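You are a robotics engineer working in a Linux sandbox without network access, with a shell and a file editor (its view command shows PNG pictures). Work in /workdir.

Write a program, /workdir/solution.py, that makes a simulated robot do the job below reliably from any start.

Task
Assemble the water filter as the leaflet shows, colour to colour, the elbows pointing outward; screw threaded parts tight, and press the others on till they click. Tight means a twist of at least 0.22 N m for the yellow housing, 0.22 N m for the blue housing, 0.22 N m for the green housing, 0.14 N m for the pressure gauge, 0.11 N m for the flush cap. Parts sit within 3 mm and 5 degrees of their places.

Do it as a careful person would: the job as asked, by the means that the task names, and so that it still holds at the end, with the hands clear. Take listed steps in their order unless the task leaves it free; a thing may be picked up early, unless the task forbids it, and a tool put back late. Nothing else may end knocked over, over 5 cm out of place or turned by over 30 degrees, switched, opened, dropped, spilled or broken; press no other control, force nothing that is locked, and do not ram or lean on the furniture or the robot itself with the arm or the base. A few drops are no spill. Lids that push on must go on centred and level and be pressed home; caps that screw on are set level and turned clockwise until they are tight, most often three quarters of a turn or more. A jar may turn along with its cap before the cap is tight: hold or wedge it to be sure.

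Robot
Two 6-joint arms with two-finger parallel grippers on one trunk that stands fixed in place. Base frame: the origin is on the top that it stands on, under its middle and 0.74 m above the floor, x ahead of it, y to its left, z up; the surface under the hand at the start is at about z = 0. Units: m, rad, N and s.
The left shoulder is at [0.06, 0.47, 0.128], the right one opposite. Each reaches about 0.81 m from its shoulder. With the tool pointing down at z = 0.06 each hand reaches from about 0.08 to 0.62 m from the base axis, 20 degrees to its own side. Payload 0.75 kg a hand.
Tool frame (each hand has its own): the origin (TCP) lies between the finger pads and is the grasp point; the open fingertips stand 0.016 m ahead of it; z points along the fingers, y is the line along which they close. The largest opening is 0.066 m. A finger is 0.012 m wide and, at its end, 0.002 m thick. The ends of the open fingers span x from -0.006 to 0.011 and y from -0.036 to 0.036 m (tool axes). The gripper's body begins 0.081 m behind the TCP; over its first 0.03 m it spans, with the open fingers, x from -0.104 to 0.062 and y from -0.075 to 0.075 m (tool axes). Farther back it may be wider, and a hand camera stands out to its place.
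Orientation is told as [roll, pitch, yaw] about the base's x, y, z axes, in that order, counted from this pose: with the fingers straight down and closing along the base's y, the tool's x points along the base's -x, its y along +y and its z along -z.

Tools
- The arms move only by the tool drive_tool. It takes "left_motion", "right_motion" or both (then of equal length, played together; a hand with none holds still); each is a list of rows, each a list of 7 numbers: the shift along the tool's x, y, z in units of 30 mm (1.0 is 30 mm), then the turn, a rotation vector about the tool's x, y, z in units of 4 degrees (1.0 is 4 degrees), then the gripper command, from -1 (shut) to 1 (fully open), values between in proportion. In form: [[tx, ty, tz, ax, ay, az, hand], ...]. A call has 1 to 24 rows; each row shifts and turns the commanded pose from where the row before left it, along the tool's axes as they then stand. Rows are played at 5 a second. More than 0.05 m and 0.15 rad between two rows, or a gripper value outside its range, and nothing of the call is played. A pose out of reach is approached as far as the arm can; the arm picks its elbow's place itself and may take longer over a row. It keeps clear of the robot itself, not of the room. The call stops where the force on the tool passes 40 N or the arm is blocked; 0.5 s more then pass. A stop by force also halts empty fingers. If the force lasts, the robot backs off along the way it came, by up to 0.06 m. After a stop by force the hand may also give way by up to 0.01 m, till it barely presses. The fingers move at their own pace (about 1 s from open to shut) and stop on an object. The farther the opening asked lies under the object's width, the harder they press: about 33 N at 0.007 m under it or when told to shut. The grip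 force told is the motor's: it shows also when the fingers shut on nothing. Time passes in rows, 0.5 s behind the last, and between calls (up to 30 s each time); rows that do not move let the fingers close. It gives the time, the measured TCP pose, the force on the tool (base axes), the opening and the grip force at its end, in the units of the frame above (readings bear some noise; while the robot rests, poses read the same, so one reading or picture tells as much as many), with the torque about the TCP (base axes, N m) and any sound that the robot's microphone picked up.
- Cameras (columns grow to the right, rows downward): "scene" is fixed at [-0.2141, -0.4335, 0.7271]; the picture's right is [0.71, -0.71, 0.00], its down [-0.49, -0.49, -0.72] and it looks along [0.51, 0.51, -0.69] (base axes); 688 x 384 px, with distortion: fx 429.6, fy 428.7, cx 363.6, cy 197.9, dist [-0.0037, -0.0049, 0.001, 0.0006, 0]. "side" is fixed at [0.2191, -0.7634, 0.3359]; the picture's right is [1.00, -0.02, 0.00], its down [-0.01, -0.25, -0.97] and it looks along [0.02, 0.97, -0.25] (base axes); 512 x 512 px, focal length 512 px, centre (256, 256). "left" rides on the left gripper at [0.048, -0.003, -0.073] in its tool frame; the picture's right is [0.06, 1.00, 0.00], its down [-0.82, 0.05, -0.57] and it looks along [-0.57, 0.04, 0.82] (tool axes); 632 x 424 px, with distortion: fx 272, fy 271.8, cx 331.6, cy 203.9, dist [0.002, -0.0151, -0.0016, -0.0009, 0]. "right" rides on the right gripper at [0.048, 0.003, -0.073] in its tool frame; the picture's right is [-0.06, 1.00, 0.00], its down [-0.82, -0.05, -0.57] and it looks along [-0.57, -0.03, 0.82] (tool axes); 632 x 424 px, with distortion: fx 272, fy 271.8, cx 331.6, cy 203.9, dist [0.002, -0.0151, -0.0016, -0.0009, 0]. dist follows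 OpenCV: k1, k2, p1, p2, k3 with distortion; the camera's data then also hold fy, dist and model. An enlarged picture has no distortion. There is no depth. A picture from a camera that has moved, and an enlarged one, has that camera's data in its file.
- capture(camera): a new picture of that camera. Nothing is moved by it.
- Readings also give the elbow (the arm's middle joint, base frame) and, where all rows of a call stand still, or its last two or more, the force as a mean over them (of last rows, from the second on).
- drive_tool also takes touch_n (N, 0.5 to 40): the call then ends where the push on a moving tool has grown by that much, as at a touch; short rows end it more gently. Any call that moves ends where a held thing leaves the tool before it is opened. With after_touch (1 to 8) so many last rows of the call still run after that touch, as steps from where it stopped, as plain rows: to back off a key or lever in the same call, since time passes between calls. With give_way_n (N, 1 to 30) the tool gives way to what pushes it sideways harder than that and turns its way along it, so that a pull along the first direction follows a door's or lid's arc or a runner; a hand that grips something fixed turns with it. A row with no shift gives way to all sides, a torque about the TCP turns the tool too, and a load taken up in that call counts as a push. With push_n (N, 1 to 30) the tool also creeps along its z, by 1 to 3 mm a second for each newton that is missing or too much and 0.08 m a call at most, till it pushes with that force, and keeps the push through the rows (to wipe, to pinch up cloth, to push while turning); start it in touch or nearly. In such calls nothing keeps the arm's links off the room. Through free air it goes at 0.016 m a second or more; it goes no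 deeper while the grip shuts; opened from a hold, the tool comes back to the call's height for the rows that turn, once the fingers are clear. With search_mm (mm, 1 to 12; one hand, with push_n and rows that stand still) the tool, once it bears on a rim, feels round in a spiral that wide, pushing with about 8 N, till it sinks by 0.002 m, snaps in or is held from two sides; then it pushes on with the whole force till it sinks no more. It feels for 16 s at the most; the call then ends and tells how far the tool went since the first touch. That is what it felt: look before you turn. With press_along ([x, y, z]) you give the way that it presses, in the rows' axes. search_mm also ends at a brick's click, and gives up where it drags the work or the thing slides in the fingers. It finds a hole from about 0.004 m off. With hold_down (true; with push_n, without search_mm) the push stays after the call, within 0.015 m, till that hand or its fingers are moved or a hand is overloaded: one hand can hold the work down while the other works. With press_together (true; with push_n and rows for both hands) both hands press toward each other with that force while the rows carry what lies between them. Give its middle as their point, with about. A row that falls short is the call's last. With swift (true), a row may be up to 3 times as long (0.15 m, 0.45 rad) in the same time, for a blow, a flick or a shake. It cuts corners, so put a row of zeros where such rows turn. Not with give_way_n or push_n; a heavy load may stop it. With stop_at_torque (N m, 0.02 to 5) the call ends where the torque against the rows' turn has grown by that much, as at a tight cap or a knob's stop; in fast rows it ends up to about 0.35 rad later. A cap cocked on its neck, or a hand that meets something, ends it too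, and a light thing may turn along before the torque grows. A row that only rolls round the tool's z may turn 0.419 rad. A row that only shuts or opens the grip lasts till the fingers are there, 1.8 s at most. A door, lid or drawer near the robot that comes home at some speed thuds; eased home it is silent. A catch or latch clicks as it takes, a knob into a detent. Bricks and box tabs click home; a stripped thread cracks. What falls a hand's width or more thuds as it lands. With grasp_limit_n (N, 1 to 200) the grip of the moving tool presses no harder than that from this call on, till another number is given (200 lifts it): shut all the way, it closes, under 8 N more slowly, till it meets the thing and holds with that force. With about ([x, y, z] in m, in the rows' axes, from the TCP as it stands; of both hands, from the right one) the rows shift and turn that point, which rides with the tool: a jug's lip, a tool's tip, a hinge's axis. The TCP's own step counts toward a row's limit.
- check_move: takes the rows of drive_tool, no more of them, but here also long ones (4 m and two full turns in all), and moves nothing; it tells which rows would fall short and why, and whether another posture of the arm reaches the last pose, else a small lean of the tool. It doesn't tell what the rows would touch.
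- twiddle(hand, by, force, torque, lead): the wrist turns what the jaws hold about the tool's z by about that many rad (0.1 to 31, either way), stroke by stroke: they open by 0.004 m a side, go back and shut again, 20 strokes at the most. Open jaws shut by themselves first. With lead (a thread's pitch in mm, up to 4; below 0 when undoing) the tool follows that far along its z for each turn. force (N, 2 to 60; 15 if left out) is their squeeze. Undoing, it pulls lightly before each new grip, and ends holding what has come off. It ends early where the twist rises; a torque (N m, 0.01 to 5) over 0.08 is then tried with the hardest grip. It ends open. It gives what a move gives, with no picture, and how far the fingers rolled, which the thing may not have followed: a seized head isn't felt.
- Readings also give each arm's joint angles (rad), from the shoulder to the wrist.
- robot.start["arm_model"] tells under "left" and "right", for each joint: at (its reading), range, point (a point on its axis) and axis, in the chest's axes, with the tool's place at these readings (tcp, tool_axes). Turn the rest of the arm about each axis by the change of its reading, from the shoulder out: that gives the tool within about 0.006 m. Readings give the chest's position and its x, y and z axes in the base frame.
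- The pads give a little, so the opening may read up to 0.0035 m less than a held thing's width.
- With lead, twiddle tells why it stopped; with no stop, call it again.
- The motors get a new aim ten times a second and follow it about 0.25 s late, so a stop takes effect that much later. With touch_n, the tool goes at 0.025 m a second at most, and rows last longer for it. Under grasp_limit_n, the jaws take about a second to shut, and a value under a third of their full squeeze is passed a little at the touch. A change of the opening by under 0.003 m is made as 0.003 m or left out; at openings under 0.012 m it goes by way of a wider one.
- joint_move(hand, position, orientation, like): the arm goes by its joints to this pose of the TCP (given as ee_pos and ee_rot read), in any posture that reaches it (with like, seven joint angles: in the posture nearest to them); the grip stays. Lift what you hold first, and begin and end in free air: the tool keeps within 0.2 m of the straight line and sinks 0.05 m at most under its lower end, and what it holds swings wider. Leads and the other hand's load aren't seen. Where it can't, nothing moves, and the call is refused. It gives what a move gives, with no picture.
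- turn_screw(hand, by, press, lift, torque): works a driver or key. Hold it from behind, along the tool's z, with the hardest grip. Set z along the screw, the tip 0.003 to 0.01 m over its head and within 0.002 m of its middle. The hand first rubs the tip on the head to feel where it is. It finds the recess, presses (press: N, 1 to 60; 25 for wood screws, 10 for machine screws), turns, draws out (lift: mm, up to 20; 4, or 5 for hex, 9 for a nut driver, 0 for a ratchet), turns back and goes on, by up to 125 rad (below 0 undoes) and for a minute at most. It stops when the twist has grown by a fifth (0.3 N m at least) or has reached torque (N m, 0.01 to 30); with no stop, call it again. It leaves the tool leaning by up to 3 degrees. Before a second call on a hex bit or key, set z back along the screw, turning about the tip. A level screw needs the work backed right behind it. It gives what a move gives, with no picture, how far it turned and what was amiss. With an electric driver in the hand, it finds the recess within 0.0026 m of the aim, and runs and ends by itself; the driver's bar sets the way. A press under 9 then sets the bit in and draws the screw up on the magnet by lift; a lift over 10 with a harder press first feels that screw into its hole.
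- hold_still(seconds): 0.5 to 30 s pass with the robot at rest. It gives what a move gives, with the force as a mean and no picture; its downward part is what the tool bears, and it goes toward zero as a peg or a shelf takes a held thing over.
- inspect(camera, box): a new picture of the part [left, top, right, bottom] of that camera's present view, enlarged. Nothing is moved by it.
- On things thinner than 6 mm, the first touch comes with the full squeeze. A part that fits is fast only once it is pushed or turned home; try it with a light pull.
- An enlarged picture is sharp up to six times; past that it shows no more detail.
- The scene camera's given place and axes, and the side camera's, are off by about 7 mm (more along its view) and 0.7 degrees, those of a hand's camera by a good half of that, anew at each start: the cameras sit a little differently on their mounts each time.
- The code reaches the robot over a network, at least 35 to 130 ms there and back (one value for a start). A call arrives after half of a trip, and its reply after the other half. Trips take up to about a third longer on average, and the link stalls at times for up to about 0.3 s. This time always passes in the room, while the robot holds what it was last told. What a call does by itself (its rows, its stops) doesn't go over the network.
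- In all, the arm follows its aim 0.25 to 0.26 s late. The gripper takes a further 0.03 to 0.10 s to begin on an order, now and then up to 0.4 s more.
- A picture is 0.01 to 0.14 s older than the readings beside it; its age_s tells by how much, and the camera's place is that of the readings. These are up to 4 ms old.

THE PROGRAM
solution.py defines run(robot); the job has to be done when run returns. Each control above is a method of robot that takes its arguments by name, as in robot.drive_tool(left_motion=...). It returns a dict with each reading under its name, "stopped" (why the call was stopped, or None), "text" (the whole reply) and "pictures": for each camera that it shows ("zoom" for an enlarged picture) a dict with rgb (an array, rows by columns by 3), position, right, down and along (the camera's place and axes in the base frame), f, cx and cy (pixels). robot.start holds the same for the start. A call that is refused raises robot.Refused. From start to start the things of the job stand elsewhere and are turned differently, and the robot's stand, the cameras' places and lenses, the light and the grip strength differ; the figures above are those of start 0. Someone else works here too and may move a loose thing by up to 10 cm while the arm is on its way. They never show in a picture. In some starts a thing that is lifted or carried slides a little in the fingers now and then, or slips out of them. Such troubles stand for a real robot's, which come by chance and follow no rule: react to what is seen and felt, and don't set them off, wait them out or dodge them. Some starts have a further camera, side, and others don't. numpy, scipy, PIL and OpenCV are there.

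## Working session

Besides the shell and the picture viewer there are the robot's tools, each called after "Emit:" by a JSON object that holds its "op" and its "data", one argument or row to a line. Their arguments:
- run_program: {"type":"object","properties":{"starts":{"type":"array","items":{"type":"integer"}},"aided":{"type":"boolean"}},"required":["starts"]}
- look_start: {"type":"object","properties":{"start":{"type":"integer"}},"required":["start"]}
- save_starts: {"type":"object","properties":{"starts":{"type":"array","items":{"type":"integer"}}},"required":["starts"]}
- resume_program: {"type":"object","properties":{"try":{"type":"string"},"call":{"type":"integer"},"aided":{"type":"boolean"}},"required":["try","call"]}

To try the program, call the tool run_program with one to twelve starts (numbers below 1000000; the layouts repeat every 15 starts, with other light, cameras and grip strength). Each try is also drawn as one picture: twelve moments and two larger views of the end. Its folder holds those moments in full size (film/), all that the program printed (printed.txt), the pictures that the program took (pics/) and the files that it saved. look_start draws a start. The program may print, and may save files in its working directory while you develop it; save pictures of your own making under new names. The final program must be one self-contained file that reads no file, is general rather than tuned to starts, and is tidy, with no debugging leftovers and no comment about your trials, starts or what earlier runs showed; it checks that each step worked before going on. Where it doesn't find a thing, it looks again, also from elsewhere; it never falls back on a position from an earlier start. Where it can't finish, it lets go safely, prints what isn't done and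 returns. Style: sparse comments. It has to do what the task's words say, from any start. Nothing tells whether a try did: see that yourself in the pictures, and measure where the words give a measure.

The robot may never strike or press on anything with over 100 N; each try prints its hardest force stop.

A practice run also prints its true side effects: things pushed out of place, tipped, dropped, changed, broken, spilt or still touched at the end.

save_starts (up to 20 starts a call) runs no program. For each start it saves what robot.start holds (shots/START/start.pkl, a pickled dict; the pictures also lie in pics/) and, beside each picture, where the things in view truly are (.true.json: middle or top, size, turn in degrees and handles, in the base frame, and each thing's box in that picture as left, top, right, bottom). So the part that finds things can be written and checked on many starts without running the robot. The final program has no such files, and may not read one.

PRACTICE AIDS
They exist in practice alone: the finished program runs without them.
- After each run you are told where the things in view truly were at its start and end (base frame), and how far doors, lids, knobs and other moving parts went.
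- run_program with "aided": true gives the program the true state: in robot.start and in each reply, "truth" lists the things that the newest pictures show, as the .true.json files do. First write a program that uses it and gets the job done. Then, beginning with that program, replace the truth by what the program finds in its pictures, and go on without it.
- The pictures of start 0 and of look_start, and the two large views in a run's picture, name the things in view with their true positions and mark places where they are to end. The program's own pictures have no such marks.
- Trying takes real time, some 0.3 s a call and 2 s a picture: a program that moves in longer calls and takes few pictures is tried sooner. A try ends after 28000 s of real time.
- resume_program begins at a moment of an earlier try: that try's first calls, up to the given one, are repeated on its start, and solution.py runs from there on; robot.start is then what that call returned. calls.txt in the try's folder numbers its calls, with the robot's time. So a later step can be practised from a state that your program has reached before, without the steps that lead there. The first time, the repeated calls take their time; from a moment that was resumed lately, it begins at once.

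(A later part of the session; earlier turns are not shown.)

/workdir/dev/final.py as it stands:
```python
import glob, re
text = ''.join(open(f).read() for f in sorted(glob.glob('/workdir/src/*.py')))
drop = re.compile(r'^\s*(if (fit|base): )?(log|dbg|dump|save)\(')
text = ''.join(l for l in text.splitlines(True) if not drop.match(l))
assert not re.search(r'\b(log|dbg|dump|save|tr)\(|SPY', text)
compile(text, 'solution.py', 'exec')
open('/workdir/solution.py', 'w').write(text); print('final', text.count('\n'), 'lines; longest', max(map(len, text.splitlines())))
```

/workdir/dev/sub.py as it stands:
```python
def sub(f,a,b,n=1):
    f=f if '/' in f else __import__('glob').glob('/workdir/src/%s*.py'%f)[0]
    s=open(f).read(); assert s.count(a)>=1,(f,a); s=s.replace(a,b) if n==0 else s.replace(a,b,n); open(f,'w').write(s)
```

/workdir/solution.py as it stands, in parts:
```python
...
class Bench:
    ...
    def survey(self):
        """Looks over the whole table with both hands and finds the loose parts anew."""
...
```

```bash
cd /workdir; cp dev/clean_105.py solution.py; for d in runs/109_start*; do echo == $d; grep "stray\|OUTER\|study\|FALSE\|EXC\|stopped" $d/log.txt | sed 's/  */ /g' | grep -v "OUTER.* 0$" | cut -c1-150; done
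```

```text
== runs/109_start136
[152] stray seal ring 0.33 [ -64. -582. 27.]
[152] stray seal ring 0.33 [ -34. -580. 27.]
[152] stray seal ring 0.31 [ -68. -600. 0.]
[152] stray seal ring 0.27 [ 280. -626. 0.]
[152] stray seal ring 0.26 [ 124. -654. 27.]
[152] stray seal ring 0.25 [354. 376. 0.]
[152] stray seal ring 0.25 [ 100. -676. 0.]
[152] stray seal ring 0.24 [-38. 576. 27.]
[152] stray seal ring 0.24 [388. 18. 27.]
[152] stray seal ring 0.23 [ 122. -670. 0.]
[152] OUTER seal ring 2
[152] stray pressure gauge 0.51 [328. 182. 35.82]
[152] stray pressure gauge 0.49 [328. 90. 35.82]
[152] stray pressure gauge 0.43 [ -60. -568. 0.]
[152] stray pressure gauge 0.39 [ 328. -100. 35.82]
[152] stray pressure gauge 0.39 [ -84. -620. 0.]
[152] stray pressure gauge 0.37 [-48. 614. 0.]
[152] stray pressure gauge 0.34 [ 222. -116. 0.]
[152] stray pressure gauge 0.34 [308. 48. 35.82]
[152] stray pressure gauge 0.34 [ 162. -676. 0.]
[152] OUTER pressure gauge 2
[152] stray tap grip 0.61 [ -76. -600. 0.]
[152] stray tap grip 0.52 [ 126. -676. 0.]
[152] stray tap grip 0.51 [ -54. -598. 0.]
[152] stray tap grip 0.51 [-54. 590. 0.]
[152] stray tap grip 0.39 [ 104. -662. 0.]
[152] stray tap grip 0.36 [ -86. -556. 0.]
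[152] stray tap grip 0.36 [156. 194. 0.]
[152] OUTER tap grip 2
[152] stray flush cap 0.47 [316. 40. 35.82]
[152] stray flush cap 0.45 [316. -50. 35.82]
[152] stray flush cap 0.42 [ 308. -626. 0.]
[152] stray flush cap 0.38 [ 262. -620. 0.]
[152] stray flush cap 0.38 [318. 132. 35.82]
[152] stray flush cap 0.35 [ 282. -622. 0.]
[152] OUTER flush cap 2
[152] stray orange elbow 0.52 [358. 278. 0.]
[152] stray teal elbow 0.58 [322. 338. 0.]
[152] stray teal elbow 0.31 [300. 320. 0.]
[152] stray yellow cartridge 0.37 [296. 112. 35.82]
[152] stray blue cartridge 0.31 [290. 68. 35.82]
[152] stray blue housing 0.38 [326. 382. 0.]
[152] stray green cartridge 0.32 [290. -74. 35.82]
[167] study [(52, 0.33), (11, 0.07)] [ -56.05 -578.33 19.58] 90.0 [([0.202, 0.346, 0.016], -88.0, 0)]
[177] study [(41, 0.27), (13, 0.1)] [ 125.32 -677.4 14.71] 180.0 [([0.153, 0.207, 0.015], -31.0, 0)]
== runs/109_start138
[156] stray seal ring 0.33 [ -52. -576. 27.]
[156] stray seal ring 0.26 [ 102. -676. 0.]
[156] stray seal ring 0.26 [ -52. -580. 0.]
[156] stray seal ring 0.26 [-44. 574. 27.]
[156] stray seal ring 0.25 [ -86. -572. 27.]
[156] stray seal ring 0.25 [ 106. -666. 27.]
[156] stray seal ring 0.25 [ -28. -576. 27.]
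[156] stray seal ring 0.25 [ 118. -662. 0.]
[156] stray seal ring 0.23 [-58. 574. 0.]
[156] stray seal ring 0.23 [ 108. -632. 27.]
[156] stray seal ring 0.22 [ -84. -594. 0.]
[156] OUTER seal ring 2
[156] stray pressure gauge 0.56 [ -64. -568. 0.]
[156] stray pressure gauge 0.52 [324. 92. 37.]
[156] stray pressure gauge 0.51 [324. 182. 37.]
[156] stray pressure gauge 0.46 [-58. 616. 0.]
[156] stray pressure gauge 0.4 [326. -98. 37.]
[156] stray pressure gauge 0.36 [102. 638. 0.]
[156] stray pressure gauge 0.35 [306. -56. 37.]
[156] stray pressure gauge 0.35 [ 82. 642. 0.]
[156] stray pressure gauge 0.35 [ 62. 634. 0.]
[156] OUTER pressure gauge 2
[156] stray tap grip 0.63 [-58. 588. 0.]
[156] stray tap grip 0.57 [ -82. -556. 0.]
[156] stray tap grip 0.53 [ -84. -600. 0.]
[156] stray tap grip 0.52 [ 130. -676. 0.]
[156] stray tap grip 0.5 [ 98. -656. 0.]
[156] OUTER tap grip 2
[156] stray flush cap 0.48 [-60. 612. 0.]
[156] stray flush cap 0.46 [314. 40. 37.]
[156] stray flush cap 0.46 [ 276. -628. 0.]
[156] stray flush cap 0.45 [ 252. -626. 0.]
[156] stray flush cap 0.41 [318. -52. 37.]
[156] stray flush cap 0.41 [ 300. -630. 0.]
[156] stray flush cap 0.34 [306. 128. 37.]
[156] OUTER flush cap 2
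[156] stray orange elbow 0.41 [414. 136. 0.]
[156] stray orange elbow 0.3 [ 194. -672. 0.]
[156] OUTER orange elbow 1
[156] stray teal elbow 0.46 [316. 262. 0.]
[156] stray teal elbow 0.39 [288. 260. 0.]
[156] stray yellow housing 0.3 [356. 270. 0.]
[156] stray blue cartridge 0.32 [290. 70. 37.]
[156] stray blue cartridge 0.3 [526. 388. 0.]
[156] stray blue housing 0.45 [486. 378. 0.]
[156] stray green cartridge 0.31 [290. -74. 37.]
[156] stray green housing 0.31 [388. 198. 0.]
[161] study [(12, 0.08), (0, 0.0)] [ -51.45 -575.12 36.92] 18.68 [([0.407, 0.071, 0.029], -89.0, 0), ([0.409, -0.017, 0.029], -89.0, 0), ([0.41, -0.10
[167] study [(72, 0.67), (16, 0.11)] [ 110.09 -687.33 19.97] 31.64 [([0.407, 0.071, 0.029], -89.0, 0), ([0.409, -0.017, 0.029], -89.0, 0), ([0.41, -0.
[174] study [(70, 0.43), (13, 0.09)] [ -61.42 -576.19 19.56] 90.0 [([0.158, 0.226, 0.016], -91.0, 0)]
[193] study [(57, 0.51), (43, 0.31), (22, 0.16), (20, 0.14), (9, 0.06)] [-57.36 616.9 19.49] 90.0 [([0.158, 0.226, 0.016], -91.0, 0)]
[202] study [(39, 0.27), (0, 0.0)] [ -80.93 -534.78 10.43] 114.0 [([0.227, 0.265, 0.015], 19.0, 0)]
[220] study [(37, 0.29), (36, 0.29), (20, 0.21), (0, 0.0)] [-70.17 610.79 12.81] 90.0 []
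[233] study [(69, 0.4), (0, 0.0)] [ 177.41 -684.16 19.07] 180.0 [([0.418, 0.143, 0.019], 178.0, 0)]
== runs/109_start141
[150] stray seal ring 0.35 [ -66. -596. 0.]
[150] stray seal ring 0.33 [ -36. -576. 27.]
[150] stray seal ring 0.31 [ -60. -574. 27.]
[150] stray seal ring 0.3 [ 282. -624. 0.]
[150] stray seal ring 0.3 [ 128. -638. 27.]
[150] stray seal ring 0.3 [ 100. -674. 0.]
[150] stray seal ring 0.28 [ 122. -656. 0.]
[150] stray seal ring 0.26 [260. 204. 0.]
[150] stray seal ring 0.24 [ 106. -660. 27.]
[150] stray seal ring 0.24 [ 286. -612. 27.]
[150] stray seal ring 0.23 [180. 162. 0.]
[150] OUTER seal ring 2
[150] stray pressure gauge 0.49 [326. 90. 35.67]
[150] stray pressure gauge 0.48 [328. 182. 35.67]
[150] stray pressure gauge 0.43 [ -56. -568. 0.]
[150] stray pressure gauge 0.41 [ 118. -670. 0.]
[150] stray pressure gauge 0.4 [ -84. -614. 0.]
[150] stray pressure gauge 0.39 [328. -96. 35.67]
[150] stray pressure gauge 0.36 [ 164. -676. 0.]
[150] stray pressure gauge 0.35 [180. 398. 0.]
[150] stray pressure gauge 0.35 [ 220. -114. 0.]
[150] stray pressure gauge 0.34 [-50. 616. 0.]
[150] stray pressure gauge 0.31 [308. 48. 35.67]
[150] OUTER pressure gauge 2
[150] stray tap grip 0.58 [ 132. -674. 0.]
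[150] stray tap grip 0.52 [ 102. -650. 0.]
[150] stray tap grip 0.51 [-62. 598. 0.]
[150] stray tap grip 0.48 [ -42. -590. 0.]
[150] stray tap grip 0.41 [ -62. -590. 0.]
[150] stray tap grip 0.36 [240. 118. 35.67]
[150] OUTER tap grip 2
[150] stray flush cap 0.48 [-64. 578. 0.]
[150] stray flush cap 0.43 [ 70. -662. 0.]
[150] stray flush cap 0.4 [ 250. -616. 0.]
[150] stray flush cap 0.4 [318. 42. 35.67]
[150] stray flush cap 0.37 [ 308. -624. 0.]
[150] stray flush cap 0.36 [-86. 598. 0.]
[150] stray flush cap 0.34 [320. -52. 35.67]
[150] stray flush cap 0.33 [318. 134. 35.67]
[150] stray flush cap 0.32 [240. -22. 35.67]
[150] OUTER flush cap 2
[150] stray orange elbow 0.46 [312. 276. 0.]
[150] stray orange elbow 0.35 [294. 292. 0.]
[150] stray teal elbow 0.52 [418. 252. 0.]
[150] stray teal elbow 0.31 [390. 256. 0.]
[150] stray yellow cartridge 0.38 [298. 112. 35.67]
[150] stray yellow housing 0.32 [296. 170. 35.67]
[150] stray blue cartridge 0.34 [292. 70. 35.67]
[150] stray blue cartridge 0.31 [260. 362. 0.]
[150] stray green housing 0.34 [292. -70. 35.67]
[150] stray green housing 0.32 [466. 236. 0.]
[169] study [(60, 0.38), (19, 0.14)] [ -56.51 -578.77 19.6 ] 90.0 [([0.131, 0.238, 0.016], -120.0, 0)]
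```

```bash
cd /workdir/dev; python3 - <<'E'
from sub import sub
sub('60', "table &= self.wide | (np.abs(survey.YS - 0.029) < 0.566)", "table &= (np.abs(survey.YS - 0.029) < 0.566) | self.wide & (survey.XS[:, None] > 0.16)")
sub('60', "(-0.9, 1)", "(-0.96, 1)")
sub('60', "[(0.24, 0.58, 0.5, 0.2), (0.36, 0.6, 1.1, 0.3), (0.42, 0.52, 0, 0), (0.52, 0.6, 0.9, 0.3), (0.64, 0.5, 0.2, 0.4)]", "[(0.24, 0.58, 0.5, 0.2), (0.36, 0.6, 1.1, 0.3), (0.42, 0.52, 0, 0),\n                    (0.52, 0.6, 0.9, 0.3), (0.64, 0.5, 0.2, 0.4)]")
E
cd /workdir; python3 dev/final.py; diff dev/clean_105.py solution.py; awk 'length>130' solution.py | wc -l; grep -n "log(\|dbg(\|SPY\|save(\|dump(\|open(\|truth" solution.py; python3 -c "import solution"; md5sum solution.py; cp solution.py dev/clean_110.py; cp -r src src_v110
```

```text
final 1942 lines; longest 130
935c935
<     XS, YS = np.arange(-0.11, 0.76, CELL), np.arange(-0.56, 0.62, CELL)
---
>     XS, YS = np.arange(-0.11, 0.76, CELL), np.arange(-0.7, 0.7, CELL)
1003c1003,1005
<     SURROUNDINGS = [solid(Pose(Y * y), (-1, -0.2, 0), (1, 0.2, 0.2)) for y in (-0.77, 0.82)]
---
>     OUTER_SIGHTS = [(0.24, 0.58, 0.5, 0.2), (0.36, 0.6, 1.1, 0.3), (0.42, 0.52, 0, 0),
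>                     (0.52, 0.6, 0.9, 0.3), (0.64, 0.5, 0.2, 0.4)]
>     SURROUNDINGS = [solid(Pose(Y * y), (-1, -0.2, 0), (1, 0.2, top)) for y, top in ((-0.77, 0.2), (-0.96, 1), (0.82, 0.2))]
1012c1014
<         self.rounds, self.surveyed, self.mishaps = -1, False, []
---
>         self.rounds, self.surveyed, self.wide, self.mishaps = -1, False, False, []
1141c1143
<         """Looks over the whole table with both hands and finds the loose parts anew."""
---
>         """Finds the loose parts anew with both hands; while one is missing, every other search goes past the table's sides."""
1149c1151
<             for x, y, yaw, lean in self.SIGHTS:
---
>             for x, y, yaw, lean in self.SIGHTS + self.OUTER_SIGHTS * self.wide:
1153a1156
>         table &= (np.abs(survey.YS - 0.029) < 0.566) | self.wide & (survey.XS[:, None] > 0.16)
1164a1168
>         self.wide = not self.wide and not all(part.pose for part in self.parts)
0
3e6a2119f116c23af101e1c0495a45f6  solution.py
```

Emit:
{"op": "run_program", "data": {
  "starts": [148,149,150,151,152,153,154,155,156,157,158,159]
}}

```text
start 148: the program ran to its end; ended at 1634 s after 943 calls; force stops 0; side effects: none; picture: runs/110_start148/film.png
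truly, at the start (base frame, m): seal ring middle [0.421, 0.099, 0.029], turned -82.0 degrees; seal ring middle [0.434, 0.012, 0.029], turned -82.0 degrees; seal ring middle [0.446, -0.075, 0.029], turned -82.0 degrees; yellow cartridge middle [0.333, 0.393, 0.05], turned -97.0 degrees; yellow housing middle [0.548, -0.145, 0.063], turned -52.0 degrees; vent cap middle [0.138, -0.09, 0.009], turned -77.0 degrees; blue cartridge middle [0.261, 0.336, 0.05], turned -122.0 degrees; blue housing middle [0.42, -0.178, 0.063], turned -98.0 degrees; vent cap middle [0.146, -0.15, 0.009], turned -59.0 degrees; green cartridge middle [0.401, 0.24, 0.05], turned -76.0 degrees; green housing middle [0.332, -0.225, 0.063], turned -98.0 degrees; vent cap middle [0.318, -0.16, 0.009], turned -101.0 degrees; orange elbow middle [0.415, 0.172, 0.019], turned -161.0 degrees; teal elbow middle [0.398, 0.335, 0.019], turned 6.0 degrees; tap grip middle [0.161, 0.165, 0.015], turned 12.0 degrees; pressure gauge middle [0.124, 0.26, 0.016], turned -73.0 degrees
truly, at the end (base frame, m): seal ring middle [0.312, 0.131, 0.038], turned -142.0 degrees; seal ring middle [0.312, 0.041, 0.038], turned -154.0 degrees; seal ring middle [0.311, -0.052, 0.038], turned -36.0 degrees; yellow cartridge middle [0.312, 0.132, 0.086], turned -158.0 degrees; yellow housing middle [0.312, 0.132, 0.103], turned -166.0 degrees; vent cap middle [0.312, 0.132, 0.165], turned -47.0 degrees; blue cartridge middle [0.311, 0.04, 0.086], turned -153.0 degrees; blue housing middle [0.311, 0.04, 0.103], turned 127.0 degrees; vent cap middle [0.31, -0.052, 0.165], turned -75.0 degrees; green cartridge middle [0.31, -0.052, 0.086], turned -135.0 degrees; green housing middle [0.31, -0.052, 0.103], turned 65.0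 degrees; vent cap middle [0.311, 0.04, 0.165], turned -139.0 degrees; orange elbow middle [0.24, 0.171, 0.055], turned -90.0 degrees; teal elbow middle [0.238, -0.089, 0.055], turned -92.0 degrees; tap grip middle [0.24, 0.103, 0.051], turned 90.0 degrees; pressure gauge middle [0.239, 0.041, 0.052], turned 43.0 degrees
The filter is assembled.

start 149: the program ran to its end; ended at 1683 s after 1013 calls; force stops 0; side effects: none; picture: runs/110_start149/film.png
truly, at the start (base frame, m): seal ring middle [0.419, 0.086, 0.029], turned -90.0 degrees; seal ring middle [0.42, -0.002, 0.029], turned -90.0 degrees; seal ring middle [0.42, -0.09, 0.029], turned -90.0 degrees; yellow cartridge middle [0.377, 0.339, 0.05], turned -108.0 degrees; yellow housing middle [0.512, -0.228, 0.063], turned -119.0 degrees; vent cap middle [0.141, -0.097, 0.009], turned -60.0 degrees; blue cartridge middle [0.425, 0.394, 0.05], turned -87.0 degrees; blue housing middle [0.424, -0.222, 0.063], turned -87.0 degrees; vent cap middle [0.195, -0.162, 0.009], turned -107.0 degrees; green cartridge middle [0.385, 0.244, 0.05], turned -113.0 degrees; green housing middle [0.338, -0.213, 0.063], turned -110.0 degrees; vent cap middle [0.139, -0.183, 0.009], turned -110.0 degrees; orange elbow middle [0.295, 0.265, 0.019], turned 170.0 degrees; teal elbow middle [0.447, 0.26, 0.019], turned -8.0 degrees; tap grip middle [0.125, 0.131, 0.015], turned -15.0 degrees; pressure gauge middle [0.219, 0.32, 0.016], turned -112.0 degrees
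truly, at the end (base frame, m): seal ring middle [0.312, 0.132, 0.038], turned -141.0 degrees; seal ring middle [0.312, 0.041, 0.038], turned -28.0 degrees; seal ring middle [0.311, -0.052, 0.038], turned -30.0 degrees; yellow cartridge middle [0.312, 0.132, 0.086], turned -119.0 degrees; yellow housing middle [0.312, 0.132, 0.103], turned 129.0 degrees; vent cap middle [0.312, 0.132, 0.165], turned -31.0 degrees; blue cartridge middle [0.312, 0.04, 0.086], turned -137.0 degrees; blue housing middle [0.312, 0.04, 0.103], turned 148.0 degrees; vent cap middle [0.312, 0.04, 0.165], turned -107.0 degrees; green cartridge middle [0.311, -0.052, 0.086], turned 157.0 degrees; green housing middle [0.311, -0.052, 0.103], turned 38.0 degrees; vent cap middle [0.311, -0.052, 0.165], turned -127.0 degrees; orange elbow middle [0.24, 0.17, 0.055], turned -89.0 degrees; teal elbow middle [0.239, -0.09, 0.055], turned -90.0 degrees; tap grip middle [0.24, 0.102, 0.051], turned 89.0 degrees; pressure gauge middle [0.24, 0.04, 0.052], turned -26.0 degrees
The filter is assembled.

start 150: the program ran to its end; ended at 1912 s after 1223 calls; force stops 0; side effects: none; picture: runs/110_start150/film.png
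truly, at the start (base frame, m): seal ring middle [0.322, 0.096, 0.029], turned -92.0 degrees; seal ring middle [0.318, 0.008, 0.029], turned -92.0 degrees; seal ring middle [0.315, -0.08, 0.029], turned -92.0 degrees; yellow cartridge middle [0.307, 0.317, 0.05], turned -81.0 degrees; yellow housing middle [0.441, -0.24, 0.063], turned -72.0 degrees; vent cap middle [0.102, -0.147, 0.009], turned -88.0 degrees; blue cartridge middle [0.285, 0.393, 0.05], turned -59.0 degrees; blue housing middle [0.333, -0.197, 0.063], turned -58.0 degrees; vent cap middle [0.169, -0.155, 0.009], turned -122.0 degrees; green cartridge middle [0.348, 0.255, 0.05], turned -99.0 degrees; green housing middle [0.239, -0.239, 0.063], turned -88.0 degrees; vent cap middle [0.109, -0.245, 0.009], turned -108.0 degrees; orange elbow middle [0.29, 0.249, 0.019], turned -155.0 degrees; teal elbow middle [0.128, 0.314, 0.019], turned 6.0 degrees; tap grip middle [0.189, 0.277, 0.015], turned -37.0 degrees; pressure gauge middle [0.04, 0.329, 0.016], turned -70.0 degrees
truly, at the end (base frame, m): seal ring middle [0.213, 0.131, 0.038], turned -156.0 degrees; seal ring middle [0.212, 0.04, 0.038], turned -171.0 degrees; seal ring middle [0.212, -0.052, 0.038], turned -23.0 degrees; yellow cartridge middle [0.213, 0.131, 0.086], turned -96.0 degrees; yellow housing middle [0.213, 0.131, 0.103], turned -2.0 degrees; vent cap middle [0.212, 0.039, 0.165], turned -103.0 degrees; blue cartridge middle [0.212, 0.039, 0.086], turned -120.0 degrees; blue housing middle [0.212, 0.039, 0.103], turned 122.0 degrees; vent cap middle [0.213, 0.131, 0.165], turned -138.0 degrees; green cartridge middle [0.212, -0.053, 0.086], turned -131.0 degrees; green housing middle [0.212, -0.053, 0.103], turned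 71.0 degrees; vent cap middle [0.212, -0.053, 0.165], turned -110.0 degrees; orange elbow middle [0.141, 0.169, 0.055], turned -91.0 degrees; teal elbow middle [0.139, -0.091, 0.055], turned -90.0 degrees; tap grip middle [0.14, 0.101, 0.051], turned 91.0 degrees; pressure gauge middle [0.14, 0.039, 0.052], turned 76.0 degrees
pressure gauge: it is not where it was
The filter is assembled.

start 151: the program ran to its end; ended at 1726 s after 1085 calls; force stops 0; side effects: none; picture: runs/110_start151/film.png
truly, at the start (base frame, m): seal ring middle [0.421, 0.106, 0.029], turned -91.0 degrees; seal ring middle [0.42, 0.018, 0.029], turned -91.0 degrees; seal ring middle [0.418, -0.07, 0.029], turned -91.0 degrees; yellow cartridge middle [0.438, 0.328, 0.05], turned -97.0 degrees; yellow housing middle [0.426, -0.273, 0.063], turned -107.0 degrees; vent cap middle [0.155, -0.08, 0.009], turned -75.0 degrees; blue cartridge middle [0.344, 0.391, 0.05], turned -95.0 degrees; blue housing middle [0.437, -0.164, 0.063], turned -84.0 degrees; vent cap middle [0.148, -0.19, 0.009], turned -118.0 degrees; green cartridge middle [0.448, 0.265, 0.05], turned -92.0 degrees; green housing middle [0.318, -0.204, 0.063], turned -99.0 degrees; vent cap middle [0.189, -0.236, 0.009], turned -116.0 degrees; orange elbow middle [0.354, 0.271, 0.019], turned 154.0 degrees; teal elbow middle [0.318, 0.33, 0.019], turned -18.0 degrees; tap grip middle [0.153, 0.207, 0.015], turned -31.0 degrees; pressure gauge middle [0.202, 0.346, 0.016], turned -88.0 degrees
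truly, at the end (base frame, m): seal ring middle [0.313, 0.132, 0.038], turned -139.0 degrees; seal ring middle [0.313, 0.039, 0.038], turned -158.0 degrees; seal ring middle [0.311, -0.053, 0.038], turned -35.0 degrees; yellow cartridge middle [0.313, 0.131, 0.087], turned -81.0 degrees; yellow housing middle [0.313, 0.131, 0.103], turned 129.0 degrees; vent cap middle [0.313, 0.131, 0.165], turned -59.0 degrees; blue cartridge middle [0.312, 0.039, 0.086], turned -140.0 degrees; blue housing middle [0.312, 0.039, 0.103], turned 129.0 degrees; vent cap middle [0.312, 0.039, 0.165], turned -133.0 degrees; green cartridge middle [0.311, -0.053, 0.086], turned -167.0 degrees; green housing middle [0.311, -0.053, 0.103], turned 64.0 degrees; vent cap middle [0.311, -0.053, 0.165], turned -116.0 degrees; orange elbow middle [0.241, 0.17, 0.055], turned -89.0 degrees; teal elbow middle [0.239, -0.09, 0.055], turned -91.0 degrees; tap grip middle [0.24, 0.102, 0.051], turned 87.0 degrees; pressure gauge middle [0.24, 0.04, 0.052], turned 29.0 degrees
The filter is assembled.

start 152: the program ran to its end; ended at 1898 s after 1128 calls; force stops 0; side effects: none; picture: runs/110_start152/film.png
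truly, at the start (base frame, m): seal ring middle [0.428, 0.116, 0.029], turned -91.0 degrees; seal ring middle [0.426, 0.028, 0.029], turned -91.0 degrees; seal ring middle [0.425, -0.06, 0.029], turned -91.0 degrees; yellow cartridge middle [0.397, 0.316, 0.05], turned -78.0 degrees; yellow housing middle [0.453, -0.302, 0.063], turned -56.0 degrees; vent cap middle [0.216, -0.155, 0.009], turned -74.0 degrees; blue cartridge middle [0.488, 0.315, 0.05], turned -90.0 degrees; blue housing middle [0.408, -0.178, 0.063], turned -106.0 degrees; vent cap middle [0.164, -0.188, 0.009], turned -54.0 degrees; green cartridge middle [0.471, 0.259, 0.05], turned -76.0 degrees; green housing middle [0.31, -0.196, 0.063], turned -79.0 degrees; vent cap middle [0.295, -0.311, 0.009], turned -70.0 degrees; orange elbow middle [0.406, 0.228, 0.019], turned 157.0 degrees; teal elbow middle [0.312, 0.316, 0.019], turned 3.0 degrees; tap grip middle [0.228, 0.239, 0.015], turned -12.0 degrees; pressure gauge middle [0.146, 0.249, 0.016], turned -79.0 degrees
truly, at the end (base frame, m): seal ring middle [0.313, 0.132, 0.038], turned -144.0 degrees; seal ring middle [0.311, 0.039, 0.038], turned -156.0 degrees; seal ring middle [0.311, -0.052, 0.038], turned -36.0 degrees; yellow cartridge middle [0.312, 0.132, 0.086], turned -108.0 degrees; yellow housing middle [0.312, 0.132, 0.103], turned -169.0 degrees; vent cap middle [0.312, 0.132, 0.165], turned -44.0 degrees; blue cartridge middle [0.312, 0.04, 0.086], turned -46.0 degrees; blue housing middle [0.312, 0.04, 0.103], turned 119.0 degrees; vent cap middle [0.312, 0.04, 0.165], turned -68.0 degrees; green cartridge middle [0.311, -0.052, 0.086], turned -151.0 degrees; green housing middle [0.311, -0.052, 0.103], turned 85.0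 degrees; vent cap middle [0.311, -0.052, 0.165], turned -56.0 degrees; orange elbow middle [0.24, 0.17, 0.055], turned -88.0 degrees; teal elbow middle [0.239, -0.09, 0.055], turned -91.0 degrees; tap grip middle [0.24, 0.102, 0.051], turned 90.0 degrees; pressure gauge middle [0.24, 0.04, 0.052], turned 37.0 degrees
teal elbow: it is not where it was
The filter is assembled.

start 153: the program ran to its end; ended at 1652 s after 960 calls; force stops 0; side effects: none; picture: runs/110_start153/film.png
truly, at the start (base frame, m): seal ring middle [0.407, 0.071, 0.029], turned -89.0 degrees; seal ring middle [0.409, -0.017, 0.029], turned -89.0 degrees; seal ring middle [0.41, -0.105, 0.029], turned -89.0 degrees; yellow cartridge middle [0.378, 0.265, 0.05], turned -91.0 degrees; yellow housing middle [0.448, -0.307, 0.063], turned -109.0 degrees; vent cap middle [0.196, -0.171, 0.009], turned -98.0 degrees; blue cartridge middle [0.511, 0.38, 0.05], turned -69.0 degrees; blue housing middle [0.409, -0.188, 0.063], turned -98.0 degrees; vent cap middle [0.153, -0.207, 0.009], turned -81.0 degrees; green cartridge middle [0.411, 0.198, 0.05], turned -87.0 degrees; green housing middle [0.309, -0.214, 0.063], turned -106.0 degrees; vent cap middle [0.15, -0.283, 0.009], turned -118.0 degrees; orange elbow middle [0.418, 0.143, 0.019], turned 178.0 degrees; teal elbow middle [0.313, 0.256, 0.019], turned -33.0 degrees; tap grip middle [0.227, 0.265, 0.015], turned 19.0 degrees; pressure gauge middle [0.158, 0.226, 0.016], turned -91.0 degrees
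truly, at the end (base frame, m): seal ring middle [0.312, 0.133, 0.038], turned -140.0 degrees; seal ring middle [0.311, 0.041, 0.038], turned -26.0 degrees; seal ring middle [0.31, -0.051, 0.038], turned -37.0 degrees; yellow cartridge middle [0.311, 0.133, 0.086], turned -104.0 degrees; yellow housing middle [0.311, 0.133, 0.103], turned 132.0 degrees; vent cap middle [0.311, 0.133, 0.165], turned -70.0 degrees; blue cartridge middle [0.311, 0.041, 0.086], turned -113.0 degrees; blue housing middle [0.311, 0.041, 0.103], turned 117.0 degrees; vent cap middle [0.311, 0.041, 0.165], turned -97.0 degrees; green cartridge middle [0.311, -0.051, 0.086], turned -147.0 degrees; green housing middle [0.311, -0.051, 0.103], turned 59.0 degrees; vent cap middle [0.311, -0.051, 0.165], turned -117.0 degrees; orange elbow middle [0.239, 0.171, 0.055], turned -89.0 degrees; teal elbow middle [0.239, -0.089, 0.055], turned -90.0 degrees; tap grip middle [0.239, 0.103, 0.051], turned 90.0 degrees; pressure gauge middle [0.239, 0.041, 0.052], turned 26.0 degrees
The filter is assembled.

start 154: the program ran to its end; ended at 1816 s after 1106 calls; force stops 0; side effects: none; picture: runs/110_start154/film.png
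truly, at the start (base frame, m): seal ring middle [0.445, 0.124, 0.029], turned -93.0 degrees; seal ring middle [0.44, 0.036, 0.029], turned -93.0 degrees; seal ring middle [0.436, -0.052, 0.029], turned -93.0 degrees; yellow cartridge middle [0.516, 0.308, 0.05], turned -56.0 degrees; yellow housing middle [0.413, -0.29, 0.063], turned -59.0 degrees; vent cap middle [0.178, -0.155, 0.009], turned -88.0 degrees; blue cartridge middle [0.382, 0.419, 0.05], turned -112.0 degrees; blue housing middle [0.435, -0.158, 0.063], turned -64.0 degrees; vent cap middle [0.207, -0.216, 0.009], turned -75.0 degrees; green cartridge middle [0.403, 0.246, 0.05], turned -118.0 degrees; green housing middle [0.311, -0.192, 0.063], turned -85.0 degrees; vent cap middle [0.149, -0.273, 0.009], turned -57.0 degrees; orange elbow middle [0.337, 0.238, 0.019], turned 174.0 degrees; teal elbow middle [0.273, 0.341, 0.019], turned -7.0 degrees; tap grip middle [0.209, 0.29, 0.015], turned 27.0 degrees; pressure gauge middle [0.144, 0.337, 0.016], turned -117.0 degrees
truly, at the end (base frame, m): seal ring middle [0.312, 0.132, 0.038], turned -140.0 degrees; seal ring middle [0.312, 0.04, 0.038], turned -155.0 degrees; seal ring middle [0.312, -0.051, 0.038], turned -34.0 degrees; yellow cartridge middle [0.312, 0.132, 0.086], turned -87.0 degrees; yellow housing middle [0.312, 0.132, 0.103], turned 163.0 degrees; vent cap middle [0.312, 0.132, 0.165], turned -72.0 degrees; blue cartridge middle [0.312, 0.04, 0.086], turned -173.0 degrees; blue housing middle [0.312, 0.04, 0.103], turned 145.0 degrees; vent cap middle [0.312, 0.04, 0.165], turned -75.0 degrees; green cartridge middle [0.311, -0.052, 0.086], turned -176.0 degrees; green housing middle [0.311, -0.052, 0.103], turned 77.0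 degrees; vent cap middle [0.311, -0.052, 0.165], turned -57.0 degrees; orange elbow middle [0.24, 0.17, 0.055], turned -90.0 degrees; teal elbow middle [0.239, -0.09, 0.055], turned -91.0 degrees; tap grip middle [0.24, 0.102, 0.051], turned 90.0 degrees; pressure gauge middle [0.24, 0.04, 0.052], turned -175.0 degrees
yellow housing: the hand was stopped
flush cap: it is not where it was
The filter is assembled.

start 155: the program ran to its end; ended at 2014 s after 1199 calls; force stops 0; side effects: none; picture: runs/110_start155/film.png
truly, at the start (base frame, m): seal ring middle [0.415, 0.117, 0.029], turned -88.0 degrees; seal ring middle [0.417, 0.029, 0.029], turned -88.0 degrees; seal ring middle [0.42, -0.059, 0.029], turned -88.0 degrees; yellow cartridge middle [0.425, 0.337, 0.05], turned -86.0 degrees; yellow housing middle [0.499, -0.182, 0.063], turned -95.0 degrees; vent cap middle [0.139, -0.113, 0.009], turned -117.0 degrees; blue cartridge middle [0.31, 0.397, 0.05], turned -74.0 degrees; blue housing middle [0.41, -0.219, 0.063], turned -107.0 degrees; vent cap middle [0.324, -0.239, 0.009], turned -59.0 degrees; green cartridge middle [0.421, 0.244, 0.05], turned -66.0 degrees; green housing middle [0.313, -0.175, 0.063], turned -112.0 degrees; vent cap middle [0.181, -0.253, 0.009], turned -55.0 degrees; orange elbow middle [0.316, 0.299, 0.019], turned -176.0 degrees; teal elbow middle [0.199, 0.328, 0.019], turned 18.0 degrees; tap grip middle [0.344, 0.241, 0.015], turned 7.0 degrees; pressure gauge middle [0.158, 0.221, 0.016], turned -63.0 degrees
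truly, at the end (base frame, m): seal ring middle [0.31, 0.137, 0.038], turned -154.0 degrees; seal ring middle [0.31, 0.045, 0.038], turned -156.0 degrees; seal ring middle [0.309, -0.047, 0.038], turned -27.0 degrees; yellow cartridge middle [0.31, 0.137, 0.086], turned -130.0 degrees; yellow housing middle [0.31, 0.137, 0.103], turned 116.0 degrees; vent cap middle [0.31, 0.137, 0.165], turned -86.0 degrees; blue cartridge middle [0.309, 0.045, 0.087], turned -118.0 degrees; blue housing middle [0.309, 0.045, 0.103], turned 101.0 degrees; vent cap middle [0.309, 0.045, 0.165], turned -45.0 degrees; green cartridge middle [0.309, -0.047, 0.086], turned -130.0 degrees; green housing middle [0.309, -0.047, 0.103], turned 53.0 degrees; vent cap middle [0.309, -0.047, 0.165], turned -55.0 degrees; orange elbow middle [0.238, 0.175, 0.055], turned -89.0 degrees; teal elbow middle [0.237, -0.085, 0.055], turned -90.0 degrees; tap grip middle [0.238, 0.107, 0.051], turned 90.0 degrees; pressure gauge middle [0.237, 0.045, 0.052], turned 54.0 degrees
tap grip: the fingers missed it
tap grip: the hand was stopped
tap grip: it does not sit right
The filter is assembled.

start 156: the program ran to its end; ended at 1941 s after 1230 calls; force stops 0; side effects: none; picture: runs/110_start156/film.png
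truly, at the start (base frame, m): seal ring middle [0.422, 0.154, 0.029], turned -77.0 degrees; seal ring middle [0.442, 0.068, 0.029], turned -77.0 degrees; seal ring middle [0.461, -0.018, 0.029], turned -77.0 degrees; yellow cartridge middle [0.403, 0.361, 0.05], turned -109.0 degrees; yellow housing middle [0.545, -0.158, 0.063], turned -74.0 degrees; vent cap middle [0.154, -0.083, 0.009], turned -65.0 degrees; blue cartridge middle [0.264, 0.342, 0.05], turned -124.0 degrees; blue housing middle [0.454, -0.214, 0.063], turned -113.0 degrees; vent cap middle [0.368, -0.246, 0.009], turned -98.0 degrees; green cartridge middle [0.484, 0.233, 0.05], turned -83.0 degrees; green housing middle [0.337, -0.183, 0.063], turned -62.0 degrees; vent cap middle [0.24, -0.167, 0.009], turned -70.0 degrees; orange elbow middle [0.307, 0.28, 0.019], turned -157.0 degrees; teal elbow middle [0.413, 0.257, 0.019], turned 25.0 degrees; tap grip middle [0.16, 0.16, 0.015], turned 11.0 degrees; pressure gauge middle [0.131, 0.238, 0.016], turned -120.0 degrees
truly, at the end (base frame, m): seal ring middle [0.312, 0.132, 0.038], turned -141.0 degrees; seal ring middle [0.312, 0.04, 0.038], turned -156.0 degrees; seal ring middle [0.312, -0.052, 0.038], turned -28.0 degrees; yellow cartridge middle [0.312, 0.131, 0.086], turned -157.0 degrees; yellow housing middle [0.312, 0.131, 0.103], turned 157.0 degrees; vent cap middle [0.312, 0.131, 0.165], turned -49.0 degrees; blue cartridge middle [0.312, 0.039, 0.086], turned -155.0 degrees; blue housing middle [0.312, 0.039, 0.103], turned 111.0 degrees; vent cap middle [0.311, -0.053, 0.165], turned -65.0 degrees; green cartridge middle [0.311, -0.053, 0.086], turned -43.0 degrees; green housing middle [0.311, -0.053, 0.103], turned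 101.0 degrees; vent cap middle [0.312, 0.039, 0.165], turned -66.0 degrees; orange elbow middle [0.24, 0.17, 0.055], turned -88.0 degrees; teal elbow middle [0.239, -0.09, 0.055], turned -91.0 degrees; tap grip middle [0.24, 0.102, 0.051], turned 90.0 degrees; pressure gauge middle [0.24, 0.04, 0.052], turned -4.0 degrees
green cartridge: the hand was stopped
The filter is assembled.

start 157: the program ran to its end; ended at 1780 s after 1066 calls; force stops 0; side effects: none; picture: runs/110_start157/film.png
truly, at the start (base frame, m): seal ring middle [0.442, 0.184, 0.029], turned -85.0 degrees; seal ring middle [0.449, 0.096, 0.029], turned -85.0 degrees; seal ring middle [0.456, 0.009, 0.029], turned -85.0 degrees; yellow cartridge middle [0.384, 0.266, 0.05], turned -100.0 degrees; yellow housing middle [0.409, -0.278, 0.063], turned -113.0 degrees; vent cap middle [0.161, -0.107, 0.009], turned -109.0 degrees; blue cartridge middle [0.501, 0.378, 0.05], turned -117.0 degrees; blue housing middle [0.483, -0.098, 0.063], turned -79.0 degrees; vent cap middle [0.179, -0.238, 0.009], turned -94.0 degrees; green cartridge middle [0.456, 0.267, 0.05], turned -74.0 degrees; green housing middle [0.35, -0.172, 0.063], turned -111.0 degrees; vent cap middle [0.304, -0.31, 0.009], turned -127.0 degrees; orange elbow middle [0.32, 0.277, 0.019], turned 165.0 degrees; teal elbow middle [0.324, 0.355, 0.019], turned -9.0 degrees; tap grip middle [0.218, 0.266, 0.015], turned 10.0 degrees; pressure gauge middle [0.106, 0.29, 0.016], turned -117.0 degrees
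truly, at the end (base frame, m): seal ring middle [0.313, 0.133, 0.038], turned -146.0 degrees; seal ring middle [0.312, -0.052, 0.038], turned -137.0 degrees; seal ring middle [0.312, 0.04, 0.038], turned -155.0 degrees; yellow cartridge middle [0.312, 0.132, 0.086], turned -139.0 degrees; yellow housing middle [0.312, 0.132, 0.103], turned 131.0 degrees; vent cap middle [0.312, 0.132, 0.165], turned -79.0 degrees; blue cartridge middle [0.312, 0.04, 0.086], turned -160.0 degrees; blue housing middle [0.312, 0.04, 0.103], turned 115.0 degrees; vent cap middle [0.312, 0.04, 0.165], turned -93.0 degrees; green cartridge middle [0.312, -0.052, 0.086], turned -131.0 degrees; green housing middle [0.312, -0.052, 0.103], turned 51.0 degrees; vent cap middle [0.312, -0.052, 0.165], turned -96.0 degrees; orange elbow middle [0.24, 0.17, 0.055], turned -88.0 degrees; teal elbow middle [0.24, -0.09, 0.055], turned -91.0 degrees; tap grip middle [0.24, 0.102, 0.051], turned -89.0 degrees; pressure gauge middle [0.24, 0.04, 0.052], turned -30.0 degrees
tap grip: it is not where it was
The filter is assembled.

start 158: the program ran to its end; ended at 1793 s after 1098 calls; force stops 0; side effects: none; picture: runs/110_start158/film.png
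truly, at the start (base frame, m): seal ring middle [0.422, 0.083, 0.029], turned -94.0 degrees; seal ring middle [0.415, -0.005, 0.029], turned -94.0 degrees; seal ring middle [0.409, -0.092, 0.029], turned -94.0 degrees; yellow cartridge middle [0.39, 0.348, 0.05], turned -54.0 degrees; yellow housing middle [0.449, -0.277, 0.063], turned -111.0 degrees; vent cap middle [0.196, -0.196, 0.009], turned -91.0 degrees; blue cartridge middle [0.435, 0.418, 0.05], turned -114.0 degrees; blue housing middle [0.409, -0.193, 0.063], turned -79.0 degrees; vent cap middle [0.191, -0.155, 0.009], turned -111.0 degrees; green cartridge middle [0.444, 0.162, 0.05], turned -84.0 degrees; green housing middle [0.321, -0.217, 0.063], turned -85.0 degrees; vent cap middle [0.244, -0.198, 0.009], turned -75.0 degrees; orange elbow middle [0.324, 0.252, 0.019], turned -177.0 degrees; teal elbow middle [0.458, 0.253, 0.019], turned -23.0 degrees; tap grip middle [0.138, 0.156, 0.015], turned 24.0 degrees; pressure gauge middle [0.15, 0.347, 0.016], turned -99.0 degrees
truly, at the end (base frame, m): seal ring middle [0.312, 0.132, 0.038], turned -147.0 degrees; seal ring middle [0.313, 0.041, 0.038], turned -158.0 degrees; seal ring middle [0.312, -0.051, 0.038], turned -33.0 degrees; yellow cartridge middle [0.312, 0.133, 0.086], turned -70.0 degrees; yellow housing middle [0.312, 0.133, 0.103], turned 106.0 degrees; vent cap middle [0.312, -0.051, 0.165], turned -91.0 degrees; blue cartridge middle [0.312, 0.041, 0.086], turned -174.0 degrees; blue housing middle [0.312, 0.041, 0.103], turned 131.0 degrees; vent cap middle [0.312, 0.133, 0.165], turned -52.0 degrees; green cartridge middle [0.312, -0.051, 0.086], turned -144.0 degrees; green housing middle [0.312, -0.051, 0.103], turned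 78.0 degrees; vent cap middle [0.312, 0.041, 0.165], turned -29.0 degrees; orange elbow middle [0.24, 0.171, 0.055], turned -90.0 degrees; teal elbow middle [0.24, -0.089, 0.055], turned -90.0 degrees; tap grip middle [0.24, 0.103, 0.051], turned 89.0 degrees; pressure gauge middle [0.24, 0.041, 0.052], turned -157.0 degrees
orange elbow: it is not where it was
The filter is assembled.

start 159: the program ran to its end; ended at 1623 s after 1172 calls; force stops 0; side effects: none; picture: runs/110_start159/film.png
truly, at the start (base frame, m): seal ring middle [0.469, 0.162, 0.029], turned -97.0 degrees; seal ring middle [0.459, 0.074, 0.029], turned -97.0 degrees; seal ring middle [0.449, -0.013, 0.029], turned -97.0 degrees; yellow cartridge middle [0.433, 0.334, 0.05], turned -84.0 degrees; yellow housing middle [0.41, -0.27, 0.063], turned -71.0 degrees; vent cap middle [0.137, -0.116, 0.009], turned -97.0 degrees; blue cartridge middle [0.523, 0.296, 0.05], turned -95.0 degrees; blue housing middle [0.423, -0.12, 0.063], turned -73.0 degrees; vent cap middle [0.262, -0.245, 0.009], turned -114.0 degrees; green cartridge middle [0.402, 0.262, 0.05], turned -98.0 degrees; green housing middle [0.324, -0.21, 0.063], turned -106.0 degrees; vent cap middle [0.212, -0.286, 0.009], turned -60.0 degrees; orange elbow middle [0.331, 0.255, 0.019], turned -173.0 degrees; teal elbow middle [0.354, 0.352, 0.019], turned -14.0 degrees; tap grip middle [0.136, 0.164, 0.015], turned -12.0 degrees; pressure gauge middle [0.177, 0.255, 0.016], turned -67.0 degrees
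truly, at the end (base frame, m): seal ring middle [0.312, -0.051, 0.038], turned -140.0 degrees; seal ring middle [0.312, 0.133, 0.038], turned -135.0 degrees; seal ring middle [0.312, 0.039, 0.038], turned -151.0 degrees; yellow cartridge middle [0.312, 0.132, 0.086], turned -115.0 degrees; yellow housing middle [0.312, 0.132, 0.103], turned 144.0 degrees; vent cap middle [0.312, 0.132, 0.165], turned -82.0 degrees; blue cartridge middle [0.312, 0.04, 0.086], turned -139.0 degrees; blue housing middle [0.312, 0.04, 0.103], turned 121.0 degrees; vent cap middle [0.312, 0.04, 0.165], turned -99.0 degrees; green cartridge middle [0.311, -0.052, 0.086], turned -156.0 degrees; green housing middle [0.311, -0.052, 0.103], turned 57.0 degrees; vent cap middle [0.311, -0.052, 0.165], turned -45.0 degrees; orange elbow middle [0.24, 0.17, 0.055], turned -88.0 degrees; teal elbow middle [0.24, -0.09, 0.055], turned -89.0 degrees; tap grip middle [0.24, 0.102, 0.051], turned 91.0 degrees; pressure gauge middle [0.24, 0.04, 0.052], turned 35.0 degrees
The filter is assembled.
```

```bash
cd /workdir; md5sum solution.py dev/clean_110.py runs/110_start159/solution.py; for s in $(seq 148 159); do echo -n "$s $(wc -l < runs/110_start$s/calls.txt): "; grep joint_move runs/110_start$s/calls.txt | awk 'NR>2{printf "%s ", $1}'; echo; done
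python3 - <<'E'
import cv2, numpy as np, glob
ims=[]
for s in range(148,160):
    f=sorted(glob.glob(f'/workdir/runs/110_start{s}/pics/*.png'), key=lambda f:int(f.split('/')[-1].split('_')[0]))[-1]
    im=cv2.imread(f)[20:424,130:480].copy(); cv2.putText(im,str(s),(4,20),0,.7,(255,255,255),2); ims.append(im)
cv2.imwrite('/workdir/pics/flush110.png',np.vstack([np.hstack(ims[i:i+4]) for i in range(0,12,4)]))
E
```

```text
3e6a2119f116c23af101e1c0495a45f6  solution.py
3e6a2119f116c23af101e1c0495a45f6  dev/clean_110.py
3e6a2119f116c23af101e1c0495a45f6  runs/110_start159/solution.py
148 943: 310 380 432 670 
149 1013: 341 360 436 487 641 701 726 838 857 
150 1223: 343 396 445 717 820 822 1054 
151 1085: 373 456 514 722 786 929 948 
152 1128: 349 425 489 696 724 749 883 901 
153 960: 325 398 448 684 816 
154 1106: 278 279 385 456 475 530 822 
155 1199: 330 403 468 680 793 811 857 858 
156 1230: 234 235 480 553 605 625 911 930 
157 1066: 329 409 463 670 696 829 
158 1098: 337 412 468 696 870 
159 1172: 545 625 678 920 1035 
```

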